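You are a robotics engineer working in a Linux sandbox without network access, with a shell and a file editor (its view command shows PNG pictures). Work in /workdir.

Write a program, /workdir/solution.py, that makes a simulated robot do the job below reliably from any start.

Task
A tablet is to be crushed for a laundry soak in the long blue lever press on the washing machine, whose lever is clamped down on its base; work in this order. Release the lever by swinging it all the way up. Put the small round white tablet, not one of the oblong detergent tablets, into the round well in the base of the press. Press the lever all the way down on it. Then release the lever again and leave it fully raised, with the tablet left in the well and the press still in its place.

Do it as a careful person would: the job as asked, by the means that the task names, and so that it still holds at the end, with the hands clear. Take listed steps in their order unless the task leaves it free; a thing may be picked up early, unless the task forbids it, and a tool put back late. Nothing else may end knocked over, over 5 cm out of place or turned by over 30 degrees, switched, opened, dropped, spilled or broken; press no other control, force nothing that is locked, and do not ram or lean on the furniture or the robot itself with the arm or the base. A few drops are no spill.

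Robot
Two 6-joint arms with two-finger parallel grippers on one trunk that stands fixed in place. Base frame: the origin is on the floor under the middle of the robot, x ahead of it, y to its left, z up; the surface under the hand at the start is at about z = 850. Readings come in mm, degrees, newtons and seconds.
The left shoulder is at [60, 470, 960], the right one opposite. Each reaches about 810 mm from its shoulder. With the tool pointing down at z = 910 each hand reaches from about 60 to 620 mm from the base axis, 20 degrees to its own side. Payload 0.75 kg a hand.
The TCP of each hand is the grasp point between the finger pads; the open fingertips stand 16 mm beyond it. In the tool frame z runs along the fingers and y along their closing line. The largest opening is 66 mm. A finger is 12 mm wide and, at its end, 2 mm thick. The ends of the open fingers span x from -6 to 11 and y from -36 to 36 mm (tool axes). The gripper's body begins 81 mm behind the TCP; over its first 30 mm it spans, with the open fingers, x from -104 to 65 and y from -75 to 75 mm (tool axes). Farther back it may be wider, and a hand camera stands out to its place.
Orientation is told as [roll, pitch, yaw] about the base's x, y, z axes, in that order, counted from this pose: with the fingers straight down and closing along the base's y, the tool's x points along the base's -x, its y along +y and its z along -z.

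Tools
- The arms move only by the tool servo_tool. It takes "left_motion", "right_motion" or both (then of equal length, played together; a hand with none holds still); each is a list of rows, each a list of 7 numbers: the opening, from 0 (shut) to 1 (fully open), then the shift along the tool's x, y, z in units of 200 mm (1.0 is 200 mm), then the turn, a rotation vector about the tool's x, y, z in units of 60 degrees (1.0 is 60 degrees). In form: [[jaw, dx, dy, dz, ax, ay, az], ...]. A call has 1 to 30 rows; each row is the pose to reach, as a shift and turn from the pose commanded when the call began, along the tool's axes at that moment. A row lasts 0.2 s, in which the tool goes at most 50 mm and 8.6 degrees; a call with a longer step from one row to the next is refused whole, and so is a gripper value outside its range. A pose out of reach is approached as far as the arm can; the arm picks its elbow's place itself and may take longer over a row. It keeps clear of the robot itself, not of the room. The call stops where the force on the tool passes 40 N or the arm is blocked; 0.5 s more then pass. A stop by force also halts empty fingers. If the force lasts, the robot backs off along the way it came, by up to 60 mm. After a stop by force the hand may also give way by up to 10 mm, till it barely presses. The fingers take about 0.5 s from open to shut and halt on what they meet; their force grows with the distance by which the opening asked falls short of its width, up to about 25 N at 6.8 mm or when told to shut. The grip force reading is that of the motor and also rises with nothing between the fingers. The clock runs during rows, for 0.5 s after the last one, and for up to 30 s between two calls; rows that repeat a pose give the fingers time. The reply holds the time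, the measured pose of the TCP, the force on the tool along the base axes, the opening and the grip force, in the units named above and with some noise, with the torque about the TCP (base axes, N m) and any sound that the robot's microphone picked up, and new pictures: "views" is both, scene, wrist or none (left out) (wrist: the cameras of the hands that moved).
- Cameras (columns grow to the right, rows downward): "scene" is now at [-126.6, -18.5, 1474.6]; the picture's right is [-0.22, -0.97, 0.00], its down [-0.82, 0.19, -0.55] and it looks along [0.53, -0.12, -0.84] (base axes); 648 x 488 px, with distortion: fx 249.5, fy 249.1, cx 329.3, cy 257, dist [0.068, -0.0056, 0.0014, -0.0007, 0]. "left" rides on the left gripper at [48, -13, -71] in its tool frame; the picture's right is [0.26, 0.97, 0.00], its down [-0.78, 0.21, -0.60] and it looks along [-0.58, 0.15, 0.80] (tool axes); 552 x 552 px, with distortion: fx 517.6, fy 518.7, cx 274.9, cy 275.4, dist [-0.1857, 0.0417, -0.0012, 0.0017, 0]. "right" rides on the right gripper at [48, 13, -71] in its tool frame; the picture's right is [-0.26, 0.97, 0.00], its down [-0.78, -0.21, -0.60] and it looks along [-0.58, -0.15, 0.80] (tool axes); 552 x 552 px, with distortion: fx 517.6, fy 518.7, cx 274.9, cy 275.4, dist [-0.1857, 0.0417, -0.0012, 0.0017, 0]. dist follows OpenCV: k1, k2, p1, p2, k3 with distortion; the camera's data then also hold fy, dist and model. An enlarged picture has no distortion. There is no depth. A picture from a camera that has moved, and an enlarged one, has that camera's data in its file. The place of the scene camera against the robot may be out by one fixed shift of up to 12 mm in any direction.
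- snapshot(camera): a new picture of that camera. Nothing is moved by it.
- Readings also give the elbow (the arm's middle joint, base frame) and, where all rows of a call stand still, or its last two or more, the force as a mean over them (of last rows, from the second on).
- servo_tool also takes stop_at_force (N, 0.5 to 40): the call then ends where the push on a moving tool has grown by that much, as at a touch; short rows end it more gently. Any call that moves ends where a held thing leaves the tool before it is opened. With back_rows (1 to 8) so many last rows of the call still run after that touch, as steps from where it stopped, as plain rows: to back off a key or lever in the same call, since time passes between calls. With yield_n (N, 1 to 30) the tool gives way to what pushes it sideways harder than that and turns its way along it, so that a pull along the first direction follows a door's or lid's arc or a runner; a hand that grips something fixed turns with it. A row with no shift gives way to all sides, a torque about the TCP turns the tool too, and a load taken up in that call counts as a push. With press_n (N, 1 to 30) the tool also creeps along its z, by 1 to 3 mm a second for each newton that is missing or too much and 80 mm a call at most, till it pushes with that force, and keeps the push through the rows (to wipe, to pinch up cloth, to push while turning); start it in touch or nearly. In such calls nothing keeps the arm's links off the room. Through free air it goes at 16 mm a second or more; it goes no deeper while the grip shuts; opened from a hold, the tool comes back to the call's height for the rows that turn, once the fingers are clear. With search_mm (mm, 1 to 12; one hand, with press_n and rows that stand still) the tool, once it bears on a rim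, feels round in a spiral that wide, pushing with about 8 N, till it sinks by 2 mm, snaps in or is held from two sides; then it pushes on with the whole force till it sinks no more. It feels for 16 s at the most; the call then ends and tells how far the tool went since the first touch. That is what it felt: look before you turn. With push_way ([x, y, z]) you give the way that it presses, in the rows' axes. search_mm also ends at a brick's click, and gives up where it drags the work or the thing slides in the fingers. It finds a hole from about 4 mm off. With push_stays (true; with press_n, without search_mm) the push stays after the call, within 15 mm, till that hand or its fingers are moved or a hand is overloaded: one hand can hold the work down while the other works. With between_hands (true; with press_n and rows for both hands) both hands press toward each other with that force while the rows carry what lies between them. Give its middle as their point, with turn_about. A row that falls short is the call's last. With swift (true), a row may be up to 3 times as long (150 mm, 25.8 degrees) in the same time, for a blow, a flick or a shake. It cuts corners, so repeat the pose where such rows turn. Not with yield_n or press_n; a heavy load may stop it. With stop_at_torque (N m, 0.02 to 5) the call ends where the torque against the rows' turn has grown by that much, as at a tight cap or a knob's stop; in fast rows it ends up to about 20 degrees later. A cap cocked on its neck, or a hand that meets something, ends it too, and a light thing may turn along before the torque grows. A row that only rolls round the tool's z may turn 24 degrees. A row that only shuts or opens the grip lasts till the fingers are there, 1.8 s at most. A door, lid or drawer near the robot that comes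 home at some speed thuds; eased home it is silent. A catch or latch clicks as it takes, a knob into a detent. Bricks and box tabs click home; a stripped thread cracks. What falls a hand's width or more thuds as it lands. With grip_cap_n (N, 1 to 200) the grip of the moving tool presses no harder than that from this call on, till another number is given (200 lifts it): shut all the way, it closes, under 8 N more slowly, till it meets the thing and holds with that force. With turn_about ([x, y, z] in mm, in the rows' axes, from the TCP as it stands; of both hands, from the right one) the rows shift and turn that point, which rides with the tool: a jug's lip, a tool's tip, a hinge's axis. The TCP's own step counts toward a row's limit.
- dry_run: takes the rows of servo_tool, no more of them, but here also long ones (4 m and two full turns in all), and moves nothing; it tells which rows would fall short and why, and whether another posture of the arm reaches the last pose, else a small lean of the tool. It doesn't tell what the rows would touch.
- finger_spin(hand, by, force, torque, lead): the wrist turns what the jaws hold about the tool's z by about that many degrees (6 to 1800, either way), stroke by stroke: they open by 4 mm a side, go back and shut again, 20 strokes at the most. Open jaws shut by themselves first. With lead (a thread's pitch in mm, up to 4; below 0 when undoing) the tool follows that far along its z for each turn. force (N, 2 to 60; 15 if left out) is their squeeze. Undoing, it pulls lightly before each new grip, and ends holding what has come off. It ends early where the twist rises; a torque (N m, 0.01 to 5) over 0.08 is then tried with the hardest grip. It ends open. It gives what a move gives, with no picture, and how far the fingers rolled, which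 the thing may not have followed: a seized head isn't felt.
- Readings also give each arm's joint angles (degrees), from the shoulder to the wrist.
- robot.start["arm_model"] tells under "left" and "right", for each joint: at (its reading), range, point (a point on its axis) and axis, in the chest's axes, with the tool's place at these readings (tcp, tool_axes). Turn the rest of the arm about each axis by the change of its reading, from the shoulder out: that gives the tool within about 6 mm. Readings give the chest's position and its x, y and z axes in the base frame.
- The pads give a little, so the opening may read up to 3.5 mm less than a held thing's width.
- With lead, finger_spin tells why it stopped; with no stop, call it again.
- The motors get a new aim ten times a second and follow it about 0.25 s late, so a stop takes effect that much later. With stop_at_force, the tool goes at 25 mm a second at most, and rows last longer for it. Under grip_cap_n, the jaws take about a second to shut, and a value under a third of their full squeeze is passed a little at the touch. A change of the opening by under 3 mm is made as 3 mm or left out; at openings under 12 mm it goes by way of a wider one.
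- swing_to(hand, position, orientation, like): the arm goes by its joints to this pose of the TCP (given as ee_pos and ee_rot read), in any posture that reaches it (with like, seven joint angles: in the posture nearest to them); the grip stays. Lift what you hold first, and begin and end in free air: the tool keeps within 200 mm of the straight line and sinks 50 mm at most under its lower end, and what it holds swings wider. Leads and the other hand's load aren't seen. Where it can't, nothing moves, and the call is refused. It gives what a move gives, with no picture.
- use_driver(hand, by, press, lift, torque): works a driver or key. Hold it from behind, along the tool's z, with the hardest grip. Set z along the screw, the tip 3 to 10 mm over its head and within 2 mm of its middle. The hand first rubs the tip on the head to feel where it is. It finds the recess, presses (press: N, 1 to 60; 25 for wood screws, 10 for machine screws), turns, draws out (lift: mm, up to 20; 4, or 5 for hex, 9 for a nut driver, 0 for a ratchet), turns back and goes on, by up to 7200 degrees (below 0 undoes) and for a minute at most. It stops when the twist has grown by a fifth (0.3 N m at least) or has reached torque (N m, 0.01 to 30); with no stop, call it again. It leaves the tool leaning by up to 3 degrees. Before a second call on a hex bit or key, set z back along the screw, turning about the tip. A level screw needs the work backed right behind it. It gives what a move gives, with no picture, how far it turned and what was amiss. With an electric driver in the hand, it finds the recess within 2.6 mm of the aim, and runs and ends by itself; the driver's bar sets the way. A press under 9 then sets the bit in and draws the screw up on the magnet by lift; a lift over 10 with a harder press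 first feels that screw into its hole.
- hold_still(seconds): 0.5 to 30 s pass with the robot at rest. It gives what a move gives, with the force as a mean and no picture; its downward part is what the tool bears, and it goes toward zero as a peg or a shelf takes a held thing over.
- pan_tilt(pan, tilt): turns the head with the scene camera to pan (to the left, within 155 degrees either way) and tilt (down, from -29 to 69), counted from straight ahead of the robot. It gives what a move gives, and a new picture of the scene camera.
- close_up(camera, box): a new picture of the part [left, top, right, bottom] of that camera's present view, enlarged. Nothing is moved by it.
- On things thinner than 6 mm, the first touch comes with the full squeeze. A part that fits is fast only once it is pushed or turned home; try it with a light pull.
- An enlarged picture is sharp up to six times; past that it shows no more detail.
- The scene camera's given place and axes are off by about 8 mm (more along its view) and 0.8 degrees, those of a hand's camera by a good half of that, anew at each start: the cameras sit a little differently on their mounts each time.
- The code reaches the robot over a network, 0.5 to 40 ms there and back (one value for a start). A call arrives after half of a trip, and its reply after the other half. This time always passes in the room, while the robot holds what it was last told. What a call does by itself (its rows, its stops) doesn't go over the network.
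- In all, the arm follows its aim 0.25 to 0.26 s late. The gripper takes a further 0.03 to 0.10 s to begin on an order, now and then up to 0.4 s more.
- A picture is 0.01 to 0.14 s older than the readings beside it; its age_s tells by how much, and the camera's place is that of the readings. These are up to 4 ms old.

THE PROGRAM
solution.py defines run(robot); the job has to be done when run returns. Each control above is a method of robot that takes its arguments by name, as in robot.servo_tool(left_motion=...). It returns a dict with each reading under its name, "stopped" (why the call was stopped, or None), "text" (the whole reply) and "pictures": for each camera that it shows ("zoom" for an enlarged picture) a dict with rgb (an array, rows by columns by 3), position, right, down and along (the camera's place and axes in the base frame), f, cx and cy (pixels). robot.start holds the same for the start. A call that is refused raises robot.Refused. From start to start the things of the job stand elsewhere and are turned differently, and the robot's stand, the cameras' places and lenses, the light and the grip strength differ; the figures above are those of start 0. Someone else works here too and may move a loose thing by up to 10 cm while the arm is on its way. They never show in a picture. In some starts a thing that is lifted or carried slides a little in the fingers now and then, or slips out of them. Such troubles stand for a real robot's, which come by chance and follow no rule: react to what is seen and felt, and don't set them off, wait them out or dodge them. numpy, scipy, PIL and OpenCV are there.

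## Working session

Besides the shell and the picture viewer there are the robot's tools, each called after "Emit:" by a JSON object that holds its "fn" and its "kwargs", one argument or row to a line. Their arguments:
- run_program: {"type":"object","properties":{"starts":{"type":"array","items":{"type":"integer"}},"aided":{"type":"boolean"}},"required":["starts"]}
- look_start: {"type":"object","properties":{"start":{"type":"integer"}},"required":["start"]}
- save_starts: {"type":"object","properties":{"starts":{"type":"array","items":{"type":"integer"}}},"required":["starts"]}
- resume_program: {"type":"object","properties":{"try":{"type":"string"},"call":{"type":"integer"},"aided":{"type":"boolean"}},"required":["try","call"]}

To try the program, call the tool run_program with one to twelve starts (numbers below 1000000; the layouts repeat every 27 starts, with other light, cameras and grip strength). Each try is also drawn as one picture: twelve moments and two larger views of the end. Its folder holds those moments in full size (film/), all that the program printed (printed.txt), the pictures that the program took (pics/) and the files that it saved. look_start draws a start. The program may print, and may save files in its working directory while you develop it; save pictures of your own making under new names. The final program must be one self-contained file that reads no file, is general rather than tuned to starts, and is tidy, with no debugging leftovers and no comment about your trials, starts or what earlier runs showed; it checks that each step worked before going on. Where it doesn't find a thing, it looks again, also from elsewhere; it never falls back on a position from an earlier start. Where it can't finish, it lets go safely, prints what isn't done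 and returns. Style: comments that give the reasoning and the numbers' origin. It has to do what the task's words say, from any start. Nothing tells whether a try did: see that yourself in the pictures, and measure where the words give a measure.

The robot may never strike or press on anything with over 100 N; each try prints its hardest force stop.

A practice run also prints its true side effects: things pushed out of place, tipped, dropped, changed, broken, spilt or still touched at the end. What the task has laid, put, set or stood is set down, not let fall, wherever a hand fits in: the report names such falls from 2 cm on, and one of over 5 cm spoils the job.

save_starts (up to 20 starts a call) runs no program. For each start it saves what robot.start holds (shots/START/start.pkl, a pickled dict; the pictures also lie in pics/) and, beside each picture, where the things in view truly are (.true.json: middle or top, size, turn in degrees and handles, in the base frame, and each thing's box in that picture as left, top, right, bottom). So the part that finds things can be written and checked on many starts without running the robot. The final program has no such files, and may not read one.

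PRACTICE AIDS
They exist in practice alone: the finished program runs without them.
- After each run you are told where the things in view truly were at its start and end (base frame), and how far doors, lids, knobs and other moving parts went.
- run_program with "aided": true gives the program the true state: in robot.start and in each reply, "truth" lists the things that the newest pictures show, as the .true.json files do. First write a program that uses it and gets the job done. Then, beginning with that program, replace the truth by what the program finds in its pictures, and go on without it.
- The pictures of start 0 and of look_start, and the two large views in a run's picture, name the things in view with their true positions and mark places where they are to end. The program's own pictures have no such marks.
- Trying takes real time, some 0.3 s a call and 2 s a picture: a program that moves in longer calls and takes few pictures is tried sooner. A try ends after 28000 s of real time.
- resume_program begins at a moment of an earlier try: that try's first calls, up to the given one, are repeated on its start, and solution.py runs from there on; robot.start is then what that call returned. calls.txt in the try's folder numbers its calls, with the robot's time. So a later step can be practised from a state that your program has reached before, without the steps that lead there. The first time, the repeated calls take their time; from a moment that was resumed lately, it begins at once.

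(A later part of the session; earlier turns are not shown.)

```bash
cd /workdir/dev; cat p4_lever.py dbg.py e17.py e19.py mk.sh
```

```text
# ------------------------------------------------------------------ the lever
# The press weighs 4 N and stands loose, and its hinge is stiff. So one hand
# pinches the lever's end from the sides while the other pins the base down.

GRIP = np.array([-176.0, 0.0, 1.0])         # from the hinge of the lowered lever: mid-thickness, 14 mm from its end
PAD = np.array([2.7, 0.0, 5.0])             # middle of the finger pads, in tool axes
BASE_TOP = 12.0
# The lever is worked in strokes during which the hand also pitches between
# these tilts, its pads turning on the lever. Shoulder and elbow then move the
# way in which their friction doesn't add to the force reading, which would
# otherwise reach the robot's 40 N stop.
STROKE, TILTS = 13.5, np.array([58.0, 80.0])
# Stages of a swing: the angle at which each ends, and where the other hand
# pins the base (x, distance from the middle line, tilt, heading, roll). A hold
# lies as far from the edge that the press would tip over as leaves 10 mm
# between the hands. Leaning 40 degrees the finger bears with its rubber pad.
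# Past 45 its bare back touches, which will do only for the first stage, where
# the pull is nearly straight up. Only the left hand has room to hold under a
# low lever, because of the soap.
FAR_LEFT, FAR_RIGHT = (52, 29, 40, 75, 40), (52, 29, 40, 85, 70)
RAISING = [(25, {"left": (-62, 13, 49, 105, 90)}),
           (62, {"left": (-58, 27, 40, 102, 40)}),
           (LEVER_TRAVEL, {"left": (-88, 18, 40, 95, 40), "right": (-88, 18, 40, 80, -30)})]
LOWERING = [(62, {"left": FAR_LEFT, "right": FAR_RIGHT}),
            (25, {"left": FAR_LEFT}),
            (0, {"left": FAR_LEFT})]


class Slip(Exception):
    """Something didn't go as planned; letting go, looking again and starting over may mend it."""


def check(condition, complaint):
    if not condition:
        raise Slip(complaint)


class LeverWork:
    """One spell of work on the lever, from coming in to backing out, with each hand keeping its role."""

    def __init__(self, world, goal, force):
        self.world, self.goal, self.force = world, goal, force
        self.way = 1 if goal > 0 else -1
        _, side, self.hold = self.stage()
        self.holder = world.arms[side]
        self.hand = world.arms["right" if side == "left" else "left"]
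        self.tilt = 0.0                     # of the hand on the lever
        self.gripping = False
        self.pinned = None                  # the holder's joints and fingertip when it pinned the base
        self.exits = {}                     # the pose by which each hand came in

    def stage(self):
        """End angle, holding hand and hold of the stage that the lever is in."""
        stages = RAISING if self.way > 0 else LOWERING
        end, holds = next((s for s in stages if self.way * (s[0] - self.world.angle) > 5), stages[-1])
        # With the press left of the middle, the raised lever is out of the right hand's reach.
        side = "right" if "right" in holds and self.world.state[1] > 15 else "left"
        return end, side, holds[side]

    def hold_pose(self, back=0.0, up=0.0):
        x, y, tilt, heading, roll = self.hold
        sign = self.holder.sign
        rot = self.world.frame()[1] @ leaning(tilt, -sign * heading) @ turn(z=sign * roll)
        return self.world.place([x, sign * y, BASE_TOP + up]) - rot @ (HEEL + [0, 0, back]), rot

    def lever_axes(self, angle, tilt):
        """Tool axes for the lever: camera underneath, and high up twisted toward its own shoulder for reach."""
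        twist = self.hand.sign * np.interp(angle, [50, 100], [0, 25])
        return self.world.frame()[1] @ turn(y=angle) @ turn(x=twist) @ turn(y=-angle - tilt) @ TOOL_DOWN

    def lever_pose(self, back=0.0):
        self.tilt = self.tilts(self.world.angle)[0]
        rot = self.lever_axes(self.world.angle, self.tilt)
        return self.world.place(HINGE + turn(y=self.world.angle) @ GRIP) - rot @ (PAD + [0, 0, back]), rot

    def tilts(self, lowest):
        """First and last tilt of a stroke; steeper near the bottom, to keep the camera off the machine."""
        return (TILTS - np.clip(8 - lowest, 0, 8))[::self.way]

    def look(self, arm, angle_spread=1.0):
        check(self.world.update(arm.snapshot(), arm, angle_spread), "the press isn't where it was")

    def come_in(self):
        world, hand, holder = self.world, self.hand, self.holder
        # Above the front of the press, 60 mm clear of the lever at any angle.
        self.exits[hand] = world.place([-130, 20 * hand.sign, 190]), world.frame()[1] @ turn(y=-5) @ TOOL_DOWN
        check(hand.travel(hand.posture_for(*self.exits[hand])), "the way to the lever is blocked")
        world.loosen(3, 1)
        self.look(hand, angle_spread=4)
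        position, rot = self.hold_pose(back=80)
        self.exits[holder] = position + [0, 80 * holder.sign, 60], rot
        check(holder.travel(holder.posture_for(*self.exits[holder])), "the way to the base is blocked")

    def engage(self):
        """Pin the base and pinch the lever, each hand after a look from close by."""
        hand, holder = self.hand, self.holder
        hand.opening = FULL_OPEN
        check(hand.go(*self.lever_pose(back=50)), "the way to the lever is blocked")
        self.look(hand, angle_spread=3)
        holder.opening = FULL_OPEN          # shut, the fingers fill the picture
        for back in (80, 42):
            check(holder.go(*self.hold_pose(back)), "the way to the base is blocked")
            self.look(holder)
        holder.jaws(0, rows=2)
        check(holder.go(*self.hold_pose(up=6), step=10), "the way to the base is blocked")
        holder.settle(*self.hold_pose(up=6), within=1.5)
        check(holder.go(*self.hold_pose(up=-2), step=4), "the base was met too early")
        holder.send([holder.q + SAG + holder.strain(holder.q, -14 * UP, HEEL)] * 2)
        self.pinned = holder.q, self.fingertip()
        check(abs(self.fingertip()[2] - TOP_Z - BASE_TOP) < 6, "the fingertip isn't on the base")

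        hand.opening, self.gripping = 46, True              # 8 mm either side of the lever
        check(hand.go(*self.lever_pose(), step=10), "the fingers met the lever")
        hand.settle(*self.lever_pose(), within=1.2)
        hand.jaws(0)
        print('grip', np.round(self.grip(), 1), hand.width, self.fingertip() - self.world.place([self.hold[0], holder.sign*self.hold[1], BASE_TOP]), tru(self.world))
        self.check_grip()

    def disengage(self):
        """Let go of the lever while the base is still pinned, then of the base."""
        hand, holder = self.hand, self.holder
        if self.gripping:
            hand.jaws(50)
            hand.go(hand.pose[0] - 50 * hand.pose[1][:, 2])
            self.gripping = False
        if self.pinned:
            holder.send([holder.q + SAG] * 2)
            self.world.state[:2] += (self.fingertip() - self.pinned[1])[:2]     # the press went with the fingertip
            self.world.loosen(2, 2)
            self.pinned = None
            holder.go(holder.pose[0] + 8 * UP)
            holder.go(holder.pose[0] - 70 * holder.pose[1][:, 2])

    def back_out(self):
        self.disengage()
        if self.holder in self.exits:
            self.holder.go(self.exits[self.holder][0])
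            self.holder.park()
        if self.hand in self.exits:
            self.hand.go(*self.exits[self.hand])
            self.hand.park()

    def fingertip(self):
        position, rot = self.holder.pose
        return position + rot @ HEEL

    def hinge(self):
        return self.world.place(HINGE) + (self.fingertip() - self.pinned[1]) * [1, 1, 0]

    def grip(self):
        """Where the pads are about the hinge: the lever's angle, their radius, their distance from its plane."""
        position, rot = self.hand.pose
        x, y, z = (position + rot @ PAD - self.hinge()) @ self.world.frame()[1]
        return np.degrees(np.arctan2(z, -x) - GRIP[2] / -GRIP[0]), np.hypot(x, z), y

    def check_grip(self):
        _, radius, aside = self.grip()
        check(25 < self.hand.width < 35, "the lever isn't between the fingers")
        check(abs(radius + GRIP[0]) < 9 and abs(aside) < 12, "the press or the grip has slid")

    def stroke(self, aim):
        """One call: pitch back unloaded, take up the force, move the lever to `aim`, ease off.

        The wrist never rests under load, since at rest the joints' friction
        can show in the force reading in any direction.
        """
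        world, hand, holder, way = self.world, self.hand, self.holder, self.way
        centre, (first, radius, aside), rot = self.hinge(), self.grip(), world.frame()[1]
        start, end = self.tilts(min(first, aim))
        # Rows: 5 to pitch back, 3 to load, 8 to move, 3 to unload, and one to come to rest.
        rows, knots = np.arange(1, 21), [0, 5, 8, 16, 19]
        angles = np.interp(rows, knots, [first, first, first, aim, aim])
        tilts = np.interp(rows, knots, [self.tilt, start, start + 2.5 * way, end - 2.5 * way, end])
        loads = np.interp(rows, knots, [0, 0, 1, 1, 0])
        self.tilt = end
        q, lag, commands, holds = hand.q, hand.command - hand.q - SAG, [], []
        for angle, tilt, load in zip(angles, tilts, loads):
            spoke = turn(y=angle) @ [-radius, 0.5 * aside, GRIP[2]]
            axes = self.lever_axes(angle, tilt)
            ahead, miss = hand.joints_for(centre + rot @ spoke - axes @ PAD, axes, q)
            check(miss < 8, "the lever is out of reach")
            push, pressing = self.forces(angle, HINGE + spoke, load)
            lag, q = np.clip(lag + 10 * (ahead - q), -DRAG, DRAG), ahead
            commands.append(q + SAG + lag + hand.strain(q, push, PAD))
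            holds.append(self.pinned[0] + SAG + holder.strain(self.pinned[0], pressing, HEEL))
        undisturbed = play({hand: commands, holder: holds})
        world.angle = self.grip()[0]
        print(f'f={self.force:.1f} down={-pressing[2]:.0f} aim={aim:.1f} at={np.round(self.grip(),1)} {hand.force} w={hand.width} | H {self.fingertip()-self.pinned[1]} {holder.force}',tru(world))
        check(undisturbed, "a stroke was stopped")
        self.check_grip()
        # The arm gives about 1.2 N for each degree that the lever stays behind.
        behind = way * (np.clip(aim, 0, LEVER_TRAVEL) - world.angle)
        self.force = np.clip(self.force + 1.1 * behind, 3, 34)

    def forces(self, angle, pads, load):
        """The forces with which the two hands are to push, at this share of the lever's load."""
        way, (x, y, *_), rot = self.way, self.hold, self.world.frame()[1]
        # A high lever that is pulled down tips the press most; leaning on the hinge offsets that.
        lean = np.interp(angle, [50, 80], [0, 0.35]) if way < 0 else 0
        push = self.force * turn(y=angle) @ [lean, 0, way]
        # The hold balances the moment about the end of the base, less the press's own 0.4 N m.
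        tipping = way * np.cross(pads - [way * 100, 0, 0], push)[1] - 400
        down = np.clip(tipping / (100 - way * x) + 2, 18, 27)
        # Off the middle line it also rolls the press; a side pull keeps the base's load within 20 mm of that line.
        push[1] = -self.holder.sign * np.clip((y * down - 20 * (down + 4 - push[2])) / pads[2], 0, 6)
        push = load * rot @ push
        # Across its reach the holding arm is soft and must push back; the machine's top takes the rest.
        # Along its reach it is stiff, and a little preload keeps that part of its reading near zero.
        across = unit(np.cross(UP, self.pinned[1] - self.holder.shoulder))
        return push, -down * UP - 0.7 * (push @ across) * across + 6 * (way > 0) * np.cross(across, UP)

    def work(self):
        """Go through the stages until the lever is at its stop (True) or the hands must change roles (False)."""
        self.come_in()
        for _ in range(6):
            end, side, self.hold = self.stage()
            if side != self.holder.side:
                return False
            self.engage()
            for _ in range(4):              # no more in one grip, as the pads creep
                left = self.way * (end - self.world.angle)
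                last = left < STROKE
                # At a stop the stroke aims 4 degrees farther, to be sure of meeting it.
                self.stroke(end + 4 * self.way * (end == self.goal) if last
                            else self.world.angle + self.way * left / np.ceil(left / STROKE))
                if last and self.way * (end - self.world.angle) < (2.5 if end == self.goal else 4):
                    if end == self.goal:
                        return True
                    break
            self.disengage()
        raise Slip("the lever hardly moves")


def swing_lever(world, goal, force):
    """Swing the lever to one of its stops and see that it is there. Returns the force that it took."""
    for _ in range(7):
        job = LeverWork(world, goal, force)
        try:
            at_stop = job.work()
        except Slip as slip:
            print(f"lever: {slip}; looking again")
            at_stop = False
        finally:
            job.back_out()
        force = job.force
        world.survey()
        if at_stop and abs(world.angle - goal) < 4:
            return force
    raise Trouble(f"the lever stands at {world.angle:.0f} degrees instead of {goal:.0f}")

import pickle
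from PIL import Image
np.set_printoptions(precision=1,suppress=True,linewidth=200)
CNT=[0]
def dbg_fit(W,tag,ok=None):
    (cam,ang),edges,fit,z=W.debug
    im=cam.picture['rgb'].copy()
    pts=np.vstack([contour(cam.position,press_parts(ang),edges.marks)[0],edges.rim])
    for (u,v),f,e in zip(cam.project(pts),fit,edges.expected):
        if abs(u)<3000 and abs(v)<3000: cv2.circle(im,(round(u),round(v)),2,(0,255,0) if f else (255,0,0) if e else (255,255,0),-1)
    CNT[0]+=1;Image.fromarray(im).save(f'fit_{CNT[0]:02d}_{tag}.png')
    print(f'FIT {tag} ok={ok} {fit.sum()}/{edges.expected.sum()} zz={z@z:.0f} ang={ang:.1f} press={W.state[:3]}')
def rep(a,tag,W=None,goal=None):
    p,R=a.pose
    s=f'{tag} t={a.reply["time"]} p={p}'
    if goal is not None: s+=f' err={p-goal}'
    print(s+f' lag={a.command-a.q} F={a.force} T={a.reply[a.side+"_wrist_torque"]} w={a.width} g={a.reply[a.side+"_gripper_force"]}', [l for l in a.reply['text'].split('\n') if 'sound' in l or 'heard' in l or 'click' in l] or '')
_upd=World.update
def _update(self,picture,arm=None,*a,**k):
    ok=_upd(self,picture,arm,*a,**k);dbg_fit(self,arm.side if arm else 'scene',ok)
    return ok
World.update=_update
LOOKS=[]
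def _update(self,picture,arm=None,*a,**k):
    LOOKS.append(dict(picture=picture,side=arm and arm.side,q=arm and arm.q,width=arm and arm.width,mount=arm and (arm.mount.position,arm.mount.axes),args=(a,k),state=self.state.copy(),cov=self.covariance.copy(),angle=self.angle))
    pickle.dump(LOOKS,open('looks.pkl','wb'))
    ok=_upd(self,picture,arm,*a,**k);dbg_fit(self,arm.side if arm else 'scene',ok)
    return ok
World.update=_update
def tru(W):
    if 'truth' not in W.robot.start:return ''
    T=W.robot.snapshot(camera='scene')['truth']
    return ' '.join(f"L{t['now']}" if 'now' in t else f"P{t['centre']}/{t['yaw']+90}/{t['tilt']}" for t in T if t['name'] in('pill crusher','crusher lever') and 'centre' in t)
class Counted:
    def __init__(s,r,n=0): s.__dict__.update(r=r,n=n,start=r.start,Refused=r.Refused)
    def __getattr__(s,k):
        if k.startswith('__'):raise AttributeError(k)
        f=getattr(s.r,k)
        def g(**a):
            out=f(**a);s.n+=1;return out
        return g
def _plain(o):
    d={k:v for k,v in o.__dict__.items() if k not in('robot','arms','world','hand','holder','reply','debug','exits','mount')}
    if 'mount' in o.__dict__:d['mount']=dict(o.mount.__dict__)
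    return d
def save_state(W,job=None,tag=''):
    n=W.robot.n
    pickle.dump(dict(W=_plain(W),arms={s:_plain(a) for s,a in W.arms.items()},job=job and dict(_plain(job),_hand=job.hand.side,_holder=job.holder.side,_exits={a.side:v for a,v in job.exits.items()})),open(f'state_{n}.pkl','wb'))
    print(f'[state {n} {tag}]',end=' ')
def load_state(robot,run,n):
    d=pickle.load(open(f'/workdir/runs/{run}/state_{n}.pkl','rb'));robot=Counted(robot,n);arms={}
    for s in d['arms']:
        a=arms[s]=Arm.__new__(Arm);a.__dict__.update(d['arms'][s]);a.robot=robot;a.reply=robot.start
        m=Camera.__new__(Camera);m.__dict__.update(a.mount);a.mount=m
    W=World.__new__(World);W.__dict__.update(d['W']);W.robot=robot;W.arms=arms;job=None
    if d['job']:
        job=LeverWork.__new__(LeverWork);job.__dict__.update(d['job']);job.world=W;job.hand=arms[job._hand];job.holder=arms[job._holder];job.exits={arms[s]:v for s,v in job._exits.items()}
    return W,job
_eng=LeverWork.engage
def _engage(self):
    save_state(self.world,self,'pre-engage');_eng(self);save_state(self.world,self,'engaged')
LeverWork.engage=_engage
def run(robot):
    robot=Counted(robot)
    arms={s:Arm(robot,s) for s in('left','right')};W=World(robot,arms)
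    for s,a in arms.items():
        a.swing(PARK);a.find_mount([robot.start['pictures'][s],a.snapshot()])
    W.survey()
    f=16
    for goal in(100,0):
      while 1:
        job=LeverWork(W,goal,f)
        try:
            ok=job.work()
        except Slip as e: print('SLIP',e);job.back_out();W.survey();return
        job.back_out();W.survey();f=job.force
        if ok:break
def run(robot):
    W,job=load_state(robot,'027_start1',86);hand,holder=job.hand,job.holder
    centre,(first,radius,aside),rot=job.hinge(),job.grip(),W.frame()[1]
    tilt=job.tilt;q=hand.q;lag=np.zeros(6)
    for f in (0,8,12,15,18,20,22,24,26):
        cm=[];hs=[];ang=job.grip()[0];ang=first
        for k in range(3):
            tilt+=0.8
            spoke=turn(y=ang)@[-radius,aside,1];axes=job.lever_axes(ang,tilt)
            ahead,_=hand.joints_for(centre+rot@spoke-axes@PAD,axes,q)
            job.force=21;push,pressing=job.forces(ang,HINGE+spoke,f/21)
            lag,q=np.clip(lag+10*(ahead-q),-DRAG,DRAG),ahead
            cm.append(q+SAG+lag+hand.strain(q,push,PAD));hs.append(job.pinned[0]+SAG+holder.strain(job.pinned[0],pressing,HEEL))
        ok=play({hand:cm,holder:hs})
        print(f,np.round(job.grip(),1),hand.force,'| H',job.fingertip()-job.pinned[1],holder.force,'dq',holder.q-job.pinned[0],tru(W))
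        if not ok or abs(job.fingertip()-job.pinned[1]).max()>6:break
    robot.pan_tilt(pan=120,tilt=0)
#!/bin/bash
cd /workdir/dev; cat "$@" > ../solution.py
```

View /workdir/start0/pics/000_scene.png

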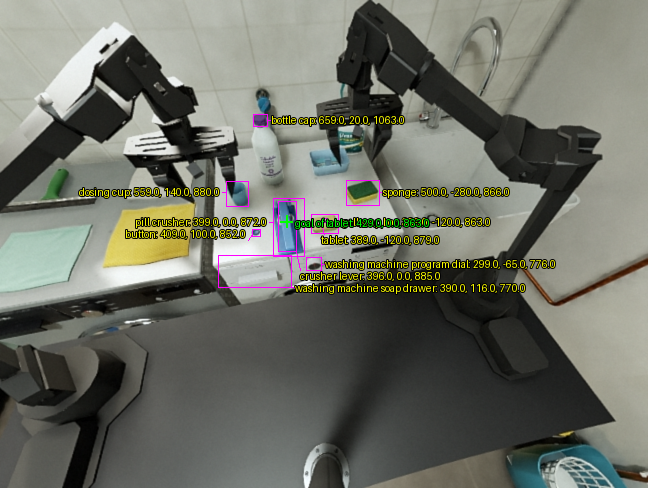

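```bash
cd /workdir; ls runs; ls runs/026_start1 runs/026_start1/film; cat dev/coll.py | head -80; cat dev/an10.py; cat dev/off.py
```

```text
002_start1
004_start0
005_start0
006_start0
007_start0
007_start4
008_start0
009_start0
010_start0
011_start0
012_start0
013_start0
014_start0
015_start0
016_start0
017_start0
017_start1
017_start2
018_start1
019_start1
020_start1
021_start1
022_start1
023_start1
024_start1
025_start1
026_start1
027_start1
028_start1
runs/026_start1:
calls.txt
film
film.png
fit_01_scene.png
fit_02_right.png
fit_03_right.png
fit_04_left.png
fit_05_left.png
fit_06_right.png
fit_07_left.png
fit_08_left.png
fit_09_right.png
fit_10_left.png
fit_11_left.png
fit_12_scene.png
looks.pkl
pics
printed.txt
solution.py

runs/026_start1/film:
00_0s.png
01_20s.png
02_32s.png
03_43s.png
04_60s.png
05_71s.png
06_84s.png
07_93s.png
08_110s.png
09_126s.png
10_139s.png
11_152s.png
exec(open('/workdir/dev/off.py').read())
from scipy.spatial import cKDTree, ConvexHull
import itertools
def surf(V,step=3.):
    V=np.array(V,float);h=ConvexHull(V);out=[]
    for s in h.simplices:
        a,b,c=V[s];n=int(max(np.linalg.norm(b-a),np.linalg.norm(c-a),np.linalg.norm(c-b))/step)+1
        for i in range(n+1):
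            for j in range(n+1-i):out.append(a+(b-a)*i/n+(c-a)*j/n)
    out=np.array(out);_,k=np.unique(np.round(out/step*1.3),axis=0,return_index=True)
    return out[k]
def box(x,y,z):return list(itertools.product(x,y,z))
def hand(sign,w,step=3.):
    P={}
    for s in(1,-1):
        f1=box((-2.5,8),(0,2),(16,))+box((-6,12),(0,6.7),(-2,))
        f2=box((-6,12),(0,6.7),(-2,))+box((-30,30),(0,28),(-55,-81))
        P[f'tip{s}']=(surf(f1,step/2)+[0,w/2,0])*[1,s,1];P[f'fing{s}']=(surf(f2,step)+[0,w/2,0])*[1,s,1]
    P['rail']=surf(box((-40,33),(-75,75),(-110,-81)),step)
    P['cam']=surf(box((33,65),(-13*sign-13,-13*sign+13),(-100,-66)),step)
    P['brk']=surf(box((-117,-40),(-22,22),(-140,-93)),step)
    P['wrist']=surf(box((-30,30),(-30,30),(-230,-110)),step*1.5)
    return P
def under(t,h): return turn(z=h)@turn(y=-t)@TOOL_DOWN
def lever_pose(th,t,sign,r=178,psi1=25):
    psi=np.interp(th,[50,100],[0,psi1])
    return HINGE+turn(y=th)@[-r,0,1],turn(*(turn(y=th)@[sign*psi,0,0]))@under(t,0)
def dedupe(P,s=3):
    _,k=np.unique(np.round(P/s),axis=0,return_index=True);return P[k]
def obstacles(hs,th0=0):
    O={}
    L=surf(box((-190,10),(-15,15),(-4,6)))
    O['lever']=dedupe(np.vstack([HINGE+L@turn(y=th).T for th in np.arange(th0,101,2)]))
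    H=np.vstack(list(hand(-hs,30,4).values()));H2=np.vstack(list(hand(-hs,44,4).values()))
    S=[]
    for th in np.arange(th0,101,4):
        for t in(58,70,82):
            p,R=lever_pose(th,t,-hs);S.append(p+H@R.T)
    for th in(th0,100):
        p,R=lever_pose(th,58 if th==th0 else 80,-hs);S.append(p+H2@R.T)
    S=np.vstack(S);O['lhand']=dedupe(S[S[:,1]*hs>0])
    O['soap']=np.vstack([surf(box((-37,17),(-161,-79),(0,26))),surf(box((-19,-1),(-129,-111),(26,32)))])
    a=np.radians(np.arange(0,360,15))
    O['cup']=surf([(160+30*np.cos(x),140+30*np.sin(x),z) for x in a for z in(0,60)])
    O['button']=surf(box((-3,23),(87,113),(0,4)))
    O['cheek']=np.vstack([surf(box((60,95),(19*s,26*s),(11,45)),2) for s in(1,-1)]+[surf([(30+27.3*np.cos(x),27.3*np.sin(x),z) for x in a for z in(11,19)],2)])
    return {k:cKDTree(v) for k,v in O.items()}
TIP=np.array([2.7,0,17])
def hold_pose(hs,X,y,t,hd,roll):
    R=leaning(t,-hs*hd)@turn(z=hs*roll)
    return np.array([X,hs*y,11])-R@TIP,R
def clear(hs,O,P,*a):
    p,R=hold_pose(hs,*a);out={}
    pts=np.vstack(list(P.values()));W=p+pts@R.T;names=np.concatenate([[k]*len(v) for k,v in P.items()])
    for k,T in O.items():
        d=T.query(W,distance_upper_bound=30)[0];i=d.argmin();out[k]=(round(min(d[i],30),1),str(names[i]))
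    m=~np.char.startswith(names,'tip')&~np.char.startswith(names,'fing');i=W[m,2].argmin();out['top']=(round(W[m,2][i],1),str(names[m][i]))
    return out
exec(open('/workdir/dev/off.py').read())
a=arms['right']
TF=np.array([.5,3.4,2.1,.2,.5,.2])
def JT(q):
    J=a.forward(q,True)[2].copy();J[:3]=np.degrees(J[:3])/1000
    return J.T
def under(t,h): return turn(z=h)@turn(y=-t)@TOOL_DOWN
def pose(c,th,t,psi,r=178): return np.array([c[0],c[1],850])+HINGE+turn(y=th)@[-r,0,1],turn(*(turn(y=th)@[-psi,0,0]))@under(t,0)
L=30
for (p0,p1) in((50,15),(50,20),(50,25),(60,20),(60,25),(40,25)):
  for (t0,t1,D) in((60,80,12.5),):
    print('psi from',p0,'to',p1,t0,t1,D)
    for c in[(383,0),(400,-50),(440,-5),(490,3),(462,50),(440,56),(401,50),(490,56)]:
        s=f'  {str(c):10s}'
        for th0 in np.arange(0,99,D):
            q=np.array([60,40,60,-50,70,90.]);qs=[];bad=False
            for u in np.linspace(0,1,5):
                th=th0+u*D
                q,m=a.joints_for(*pose(c,th,t0+u*(t1-t0),np.interp(th,[p0,100],[0,p1])),q);qs.append(q);bad|=m>1
            R=[]
            for u,q0,q1 in zip(np.linspace(.125,.875,4),qs,qs[1:]):
                w=np.linalg.solve(JT((q0+q1)/2),TF*np.tanh((q1-q0)/.15))
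                R.append(np.linalg.norm(w[:3]+L*turn(y=th0+u*D)@UP))
            s+=f' {min(max(R),99):3.0f}{"!" if bad else " "}({min(x[2] for x in qs):2.0f})'
        print(s)
import pickle,json,sys
exec(open('/workdir/dev/p1_geo.py').read());exec(open('/workdir/dev/p2_arm.py').read());exec(open('/workdir/dev/p3_press.py').read())
np.set_printoptions(precision=1,suppress=True,linewidth=200)
class Fake:
    def __init__(s,n=0): s.start=pickle.load(open(f'/workdir/shots/{n}/start.pkl','rb'))
robot=Fake();arms={s:Arm(robot,s) for s in('left','right')}
```

View /workdir/runs/026_start1/film.png

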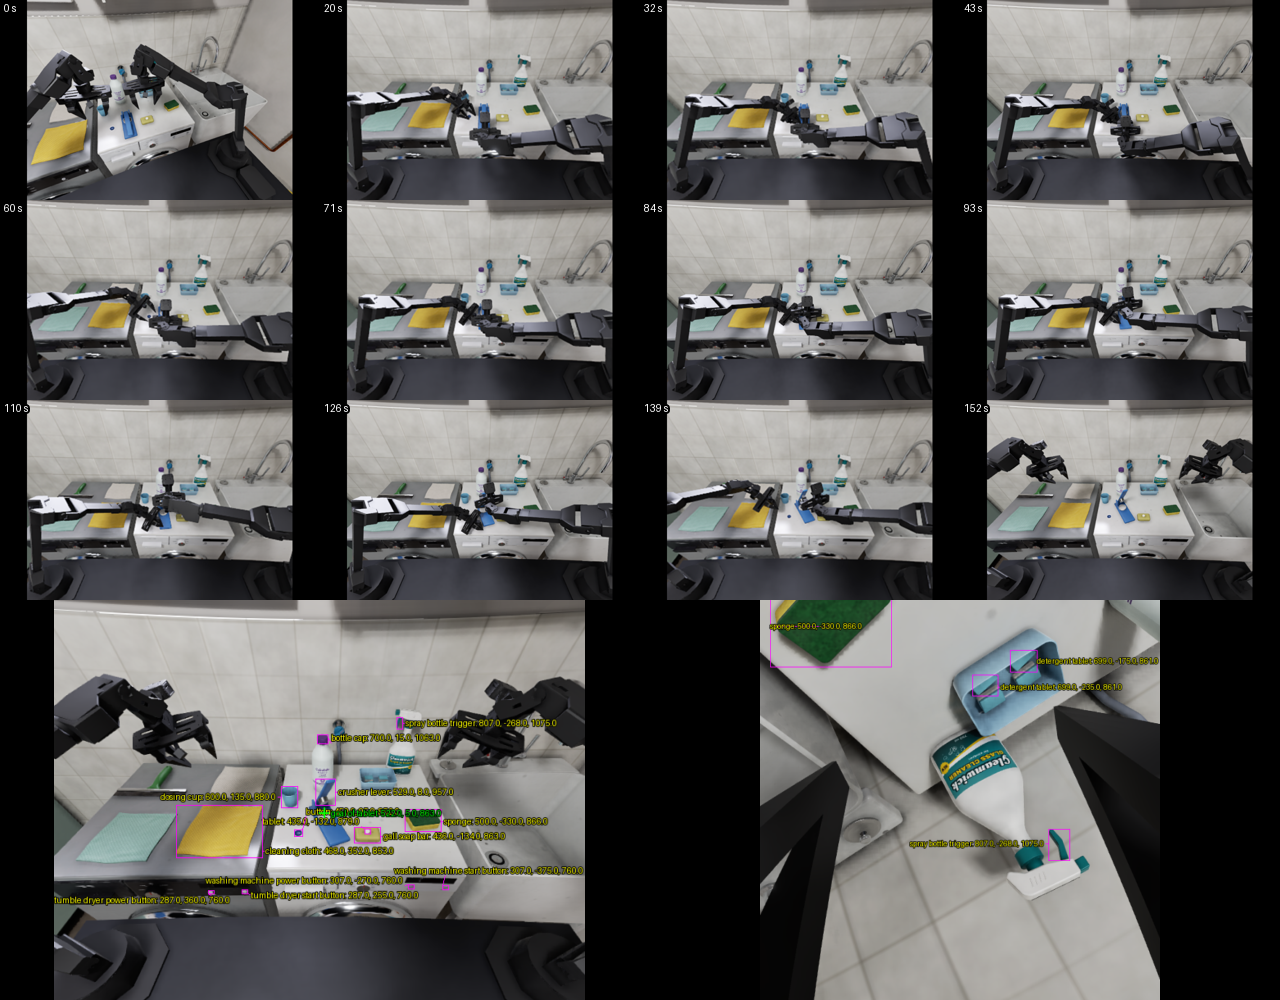

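```bash
cd /workdir; cat runs/026_start1/printed.txt | cut -c1-260; echo ------; cat runs/023_start1/printed.txt | cut -c1-260; echo -----; cat runs/028_start1/printed.txt | cut -c1-260
```

```text
FIT scene ok=True 171/171 zz=6 ang=-0.2 press=[438.2 -13.2  -0.3]
FIT right ok=True 158/164 zz=1 ang=-0.6 press=[436.8  -9.   -0.5]
FIT right ok=True 180/191 zz=6 ang=0.1 press=[438.6  -7.8  -0.2]
FIT left ok=True 111/118 zz=1 ang=-0.1 press=[437.7  -6.2   0.1]
FIT left ok=True 79/107 zz=3 ang=0.2 press=[436.   -4.9   0.2]
grip [  0.1 176.5  -0.2] 29.6 [-1.2  2.3  0.5] L-0.0 P[440.0, -5.0, 872.0]/0.0/0
f=16.0 down=20 aim=12.6 at=[ 11.  175.9  -1.9] [4.2 5.2 2.9] w=29.4 | H [-0.7 -0.3 -0.2] [-9.3  4.2 16.1] L-10.8 P[440.0, -5.0, 872.0]/2.0/0
f=17.8 down=22 aim=18.0 at=[ 17.5 176.6  -1.9] [4.7 4.9 5.1] w=29.8 | H [ 0.6 -0.  -0.2] [-4.   0.5 20.5] L-17.0 P[441.0, -5.0, 872.0]/2.0/0
f=18.3 down=23 aim=25.0 at=[ 25.3 177.1  -1.9] [3.7 7.1 6. ] w=29.4 | H [ 0.9 -0.  -0.3] [ 3.7 -3.6 22. ] L-24.5 P[442.0, -5.0, 872.0]/2.0/0
FIT right ok=True 124/162 zz=5 ang=24.5 press=[436.4  -4.5   2.7]
FIT left ok=True 63/67 zz=1 ang=24.4 press=[436.2  -4.2   2.8]
FIT left ok=True 55/58 zz=0 ang=24.4 press=[436.1  -4.1   2.8]
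grip [ 24.2 176.2   0.5] 29.6 [-0.1  1.  -0.1] L-24.0 P[441.0, -5.0, 872.0]/2.0/0
f=18.0 down=24 aim=36.9 at=[ 35.7 175.4   0.2] [ 1.2 -2.7  4.4] w=29.6 | H [ 0.6 -0.7 -0.2] [ 1.8 -3.2 22.2] L-34.8 P[443.0, -4.0, 872.0]/4.0/0
f=19.3 down=26 aim=48.8 at=[ 47.7 175.5   1.2] [3.3 6.1 5. ] w=29.4 | H [ 0.7 -1.4 -0.3] [ 3.4 -7.  23.7] L-46.4 P[444.0, -4.0, 872.0]/5.0/0
f=20.6 down=27 aim=54.8 at=[ 55.3 175.6   2.3] [5.6 6.6 7.5] w=29.3 | H [ 0.  -1.7 -0.2] [-1.1 -3.3 22.1] L-53.2 P[444.0, -4.0, 872.0]/5.0/0
f=20.1 down=27 aim=62.0 at=[ 61.4 175.2   3.2] [0.9 1.  6.2] w=29.4 | H [-0.9 -2.6 -0.2] [  8.1 -11.2  24.9] L-57.9 P[447.0, -5.0, 873.0]/6.0/0
FIT right ok=True 36/37 zz=13 ang=58.7 press=[439.2  -4.5   7.2]
FIT left ok=True 56/57 zz=2 ang=58.7 press=[440.7  -4.8   7. ]
FIT left ok=True 52/57 zz=0 ang=58.7 press=[440.7  -4.9   6.9]
grip [ 58.9 176.7   1.5] 30.1 [-1.9  1.8  0.2] L-57.4 P[446.0, -5.0, 872.0]/6.0/0
f=20.8 down=24 aim=69.1 at=[ 72.3 167.4  -0.6] [4.  3.9 3.5] w=29.3 | H [-12.8  -0.3 -11.9] [-4.5 -4.2 15.6] L-59.5 P[470.0, -10.0, 875.0]/16.0/3
f=17.2 down=19 aim=81.5 at=[ 81.1 162.6  -2.4] [1.9 0.4 5.2] w=29.6 | H [-12.8  -0.4 -11.8] [-3.5 -1.9  8.8] L-59.5 P[494.0, -6.0, 874.0]/23.0/2
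SLIP the press or the grip has slid
FIT scene ok=True 152/246 zz=7 ang=80.6 press=[494.   -6.2  23.3]
------
True
True
FIT scene ok=True 170/171 zz=6 ang=-0.1 press=[438.8 -12.8  -0.3] L=[0. 0. 0. 0. 0. 0.] R=[0. 0. 0. 0. 0. 0.]
FIT right ok=True 159/164 zz=1 ang=-0.7 press=[436.8  -9.5  -0.6] L=[0. 0. 0. 0. 0. 0.] R=[-0.  -0.3 -0.3  1.2  1.4 -1.7]
FIT right ok=True 172/191 zz=42 ang=0.0 press=[442.9  -0.3   1.1] L=[0. 0. 0. 0. 0. 0.] R=[-0.1  0.1 -0.4  1.1 -0.2 -3.1]
FIT left ok=True 91/99 zz=1 ang=-0.3 press=[442.9  -0.7   1.1] L=[-0.2 -0.2 -0.  -1.2  1.3 -1.1] R=[-0.1  0.1 -0.3  1.1 -0.2 -3.1]
FIT left ok=True 73/92 zz=4 ang=-0.1 press=[441.5   0.4   1.1] L=[-0.5 -0.1 -0.2 -1.1  1.9 -1. ] R=[ 0.1  0.1 -0.3  1.1 -0.2 -3. ]
pin t=28.0 p=[374.4  30.7 875. ] err=[-1.7  1.7  0.2] lag=[ 0.   0.8  0.7 -1.6  0.   0.2] F=[ 6.1 -8.9 14.4] T=[-0.27, -0.15, 0.26] w=0.0 g=24.8 
f=14.0 down=18 aim=11.0 at=[  8.7 179.7   1.2] [2.6 9.  0.1] w=29.1 | H [-3.3  0.1  0.9] [-1.  -4.3 16.8]
f=16.5 down=21 aim=22.0 at=[ 20.3 179.8  -2. ] [-0.1 -1.9  3.6] w=29.1 | H [-3.4  1.3 -0.4] [ 1.3 -3.  21.6]
pin t=48.4 p=[379.4  36.3 875.5] err=[-0.1 -0.1  0.1] lag=[-0.   0.7  1.  -1.3 -0.  -0.1] F=[-3.  -1.3 12. ] T=[-0.39, -0.2, 0.48] w=0.0 g=24.9 
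f=18.4 down=25 aim=30.7 at=[ 30.6 179.9  -1.7] [3.  7.7 5.8] w=29.3 | H [-0.5  0.9 -0.3] [-1.7 -2.5 22.8]
f=18.5 down=25 aim=41.1 at=[ 40.5 179.7  -1.3] [4.6 7.1 6.5] w=29.4 | H [-0.9  1.2 -0.3] [ 3.  -5.  23.2]
f=19.1 down=26 aim=51.2 at=[ 50.2 180.2  -0.9] [0.1 2.3 6.3] w=29.6 | H [-0.8  2.  -0.1] [ 8.3 -7.9 27.8]
f=20.3 down=28 aim=62.0 at=[ 61.6 180.    0.6] [-1.   1.   5.5] w=29.8 | H [-2.4  1.6 -0.3] [-1.  -2.3 28.1]
pin t=74.2 p=[345.9  29.4 875.9] err=[-0.   1.1  0.4] lag=[-0.   0.7  0.8 -1.2  0.3 -0. ] F=[ 8.6 -9.8 11.1] T=[-0.29, 0.16, 0.03] w=0.0 g=25.1 
stopped in row 11 (left hand): the force on the tool passed its limit at 40 N (the readings are from after the stop); the commanded pose is now the measured one
f=20.7 down=24 aim=74.4 at=[ 63.7 180.5   1.6] [ -1.6 -10.9  -3.8] w=29.6 | H [-2.6 -1.1  0.2] [-1.7  1.4  0.5]
SLIP a stroke was stopped
FIT scene ok=True 236/257 zz=4 ang=65.4 press=[434.    5.3   4.8] L=[-0.5 -0.1 -0.2 -1.1  1.9 -1. ] R=[ 0.1  0.1 -0.3  1.1 -0.2 -3. ]
-----
0 [ 57.2 176.    0.7] [10.7 20.8  5.2] | H [-0.7 -0.1 -0.2] [ 5.9 -4.3 23.5] dq [ 0.1 -0.1  0.3  0.2 -0.4 -0. ] L-55.9 P[450.0, -4.0, 872.0]/6.0/0
8 [ 57.2 176.2   0.9] [ 7.  24.4 -5.1] | H [-1.  -0.2 -0.1] [12.2 -7.3 22.9] dq [ 0.2 -0.1  0.3  0.  -0.4  0.3] L-55.9 P[449.0, -3.0, 872.0]/6.0/0
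12 [ 57.3 176.4   0.9] [ 1.6 27.5 -6.3] | H [-0.9 -0.4 -0.1] [ 8.6  0.  21.5] dq [ 0.2 -0.1  0.3  0.2 -0.5  0.2] L-55.9 P[449.0, -4.0, 872.0]/6.0/0
15 [ 57.5 176.6   0.9] [-3.9 16.3 -9.9] | H [-1.2 -0.6 -0.1] [ 6.8  2.4 18.8] dq [ 0.2 -0.1  0.3  0.2 -0.5  0.1] L-55.9 P[449.0, -4.0, 873.0]/6.0/0
18 [ 57.7 177.    0.7] [-8.9  4.8 -9.1] | H [-1.2 -1.   0.1] [10.4  2.  19. ] dq [ 0.3 -0.1  0.2 -0.1 -0.5  0.6] L-56.0 P[449.0, -4.0, 873.0]/6.0/0
20 [ 58.7 176.5   1.4] [-11.6   6.5  -4.5] | H [-1.5 -1.3 -0.1] [13.  -0.1 19.8] dq [ 0.4 -0.1  0.2  0.1 -0.6  0.4] L-56.3 P[451.0, -4.0, 872.0]/7.0/0
22 [ 59.3 175.8   0.8] [-10.6   5.8  -5.5] | H [-2.4 -1.9  0.1] [11.3  1.7 19.5] dq [ 0.5 -0.1  0.2 -0.2 -0.5  0.5] L-56.4 P[452.0, -4.0, 872.0]/7.0/0
24 [ 60.8 174.5   0.4] [-10.6   6.4  -6.7] | H [-5.7 -3.3  0. ] [ 6.7  5.4 18.7] dq [ 0.7 -0.1  0.  -0.4 -0.1  0.7] L-56.8 P[452.0, -6.0, 872.0]/8.0/0
26 [ 61.9 174.1   0.1] [-13.4   6.5  -7.3] | H [-6.7 -3.9  0.1] [10.7  3.6 19.1] dq [ 0.8 -0.1  0.  -0.2 -0.1  0.5] L-57.3 P[453.0, -7.0, 872.0]/8.0/0
```

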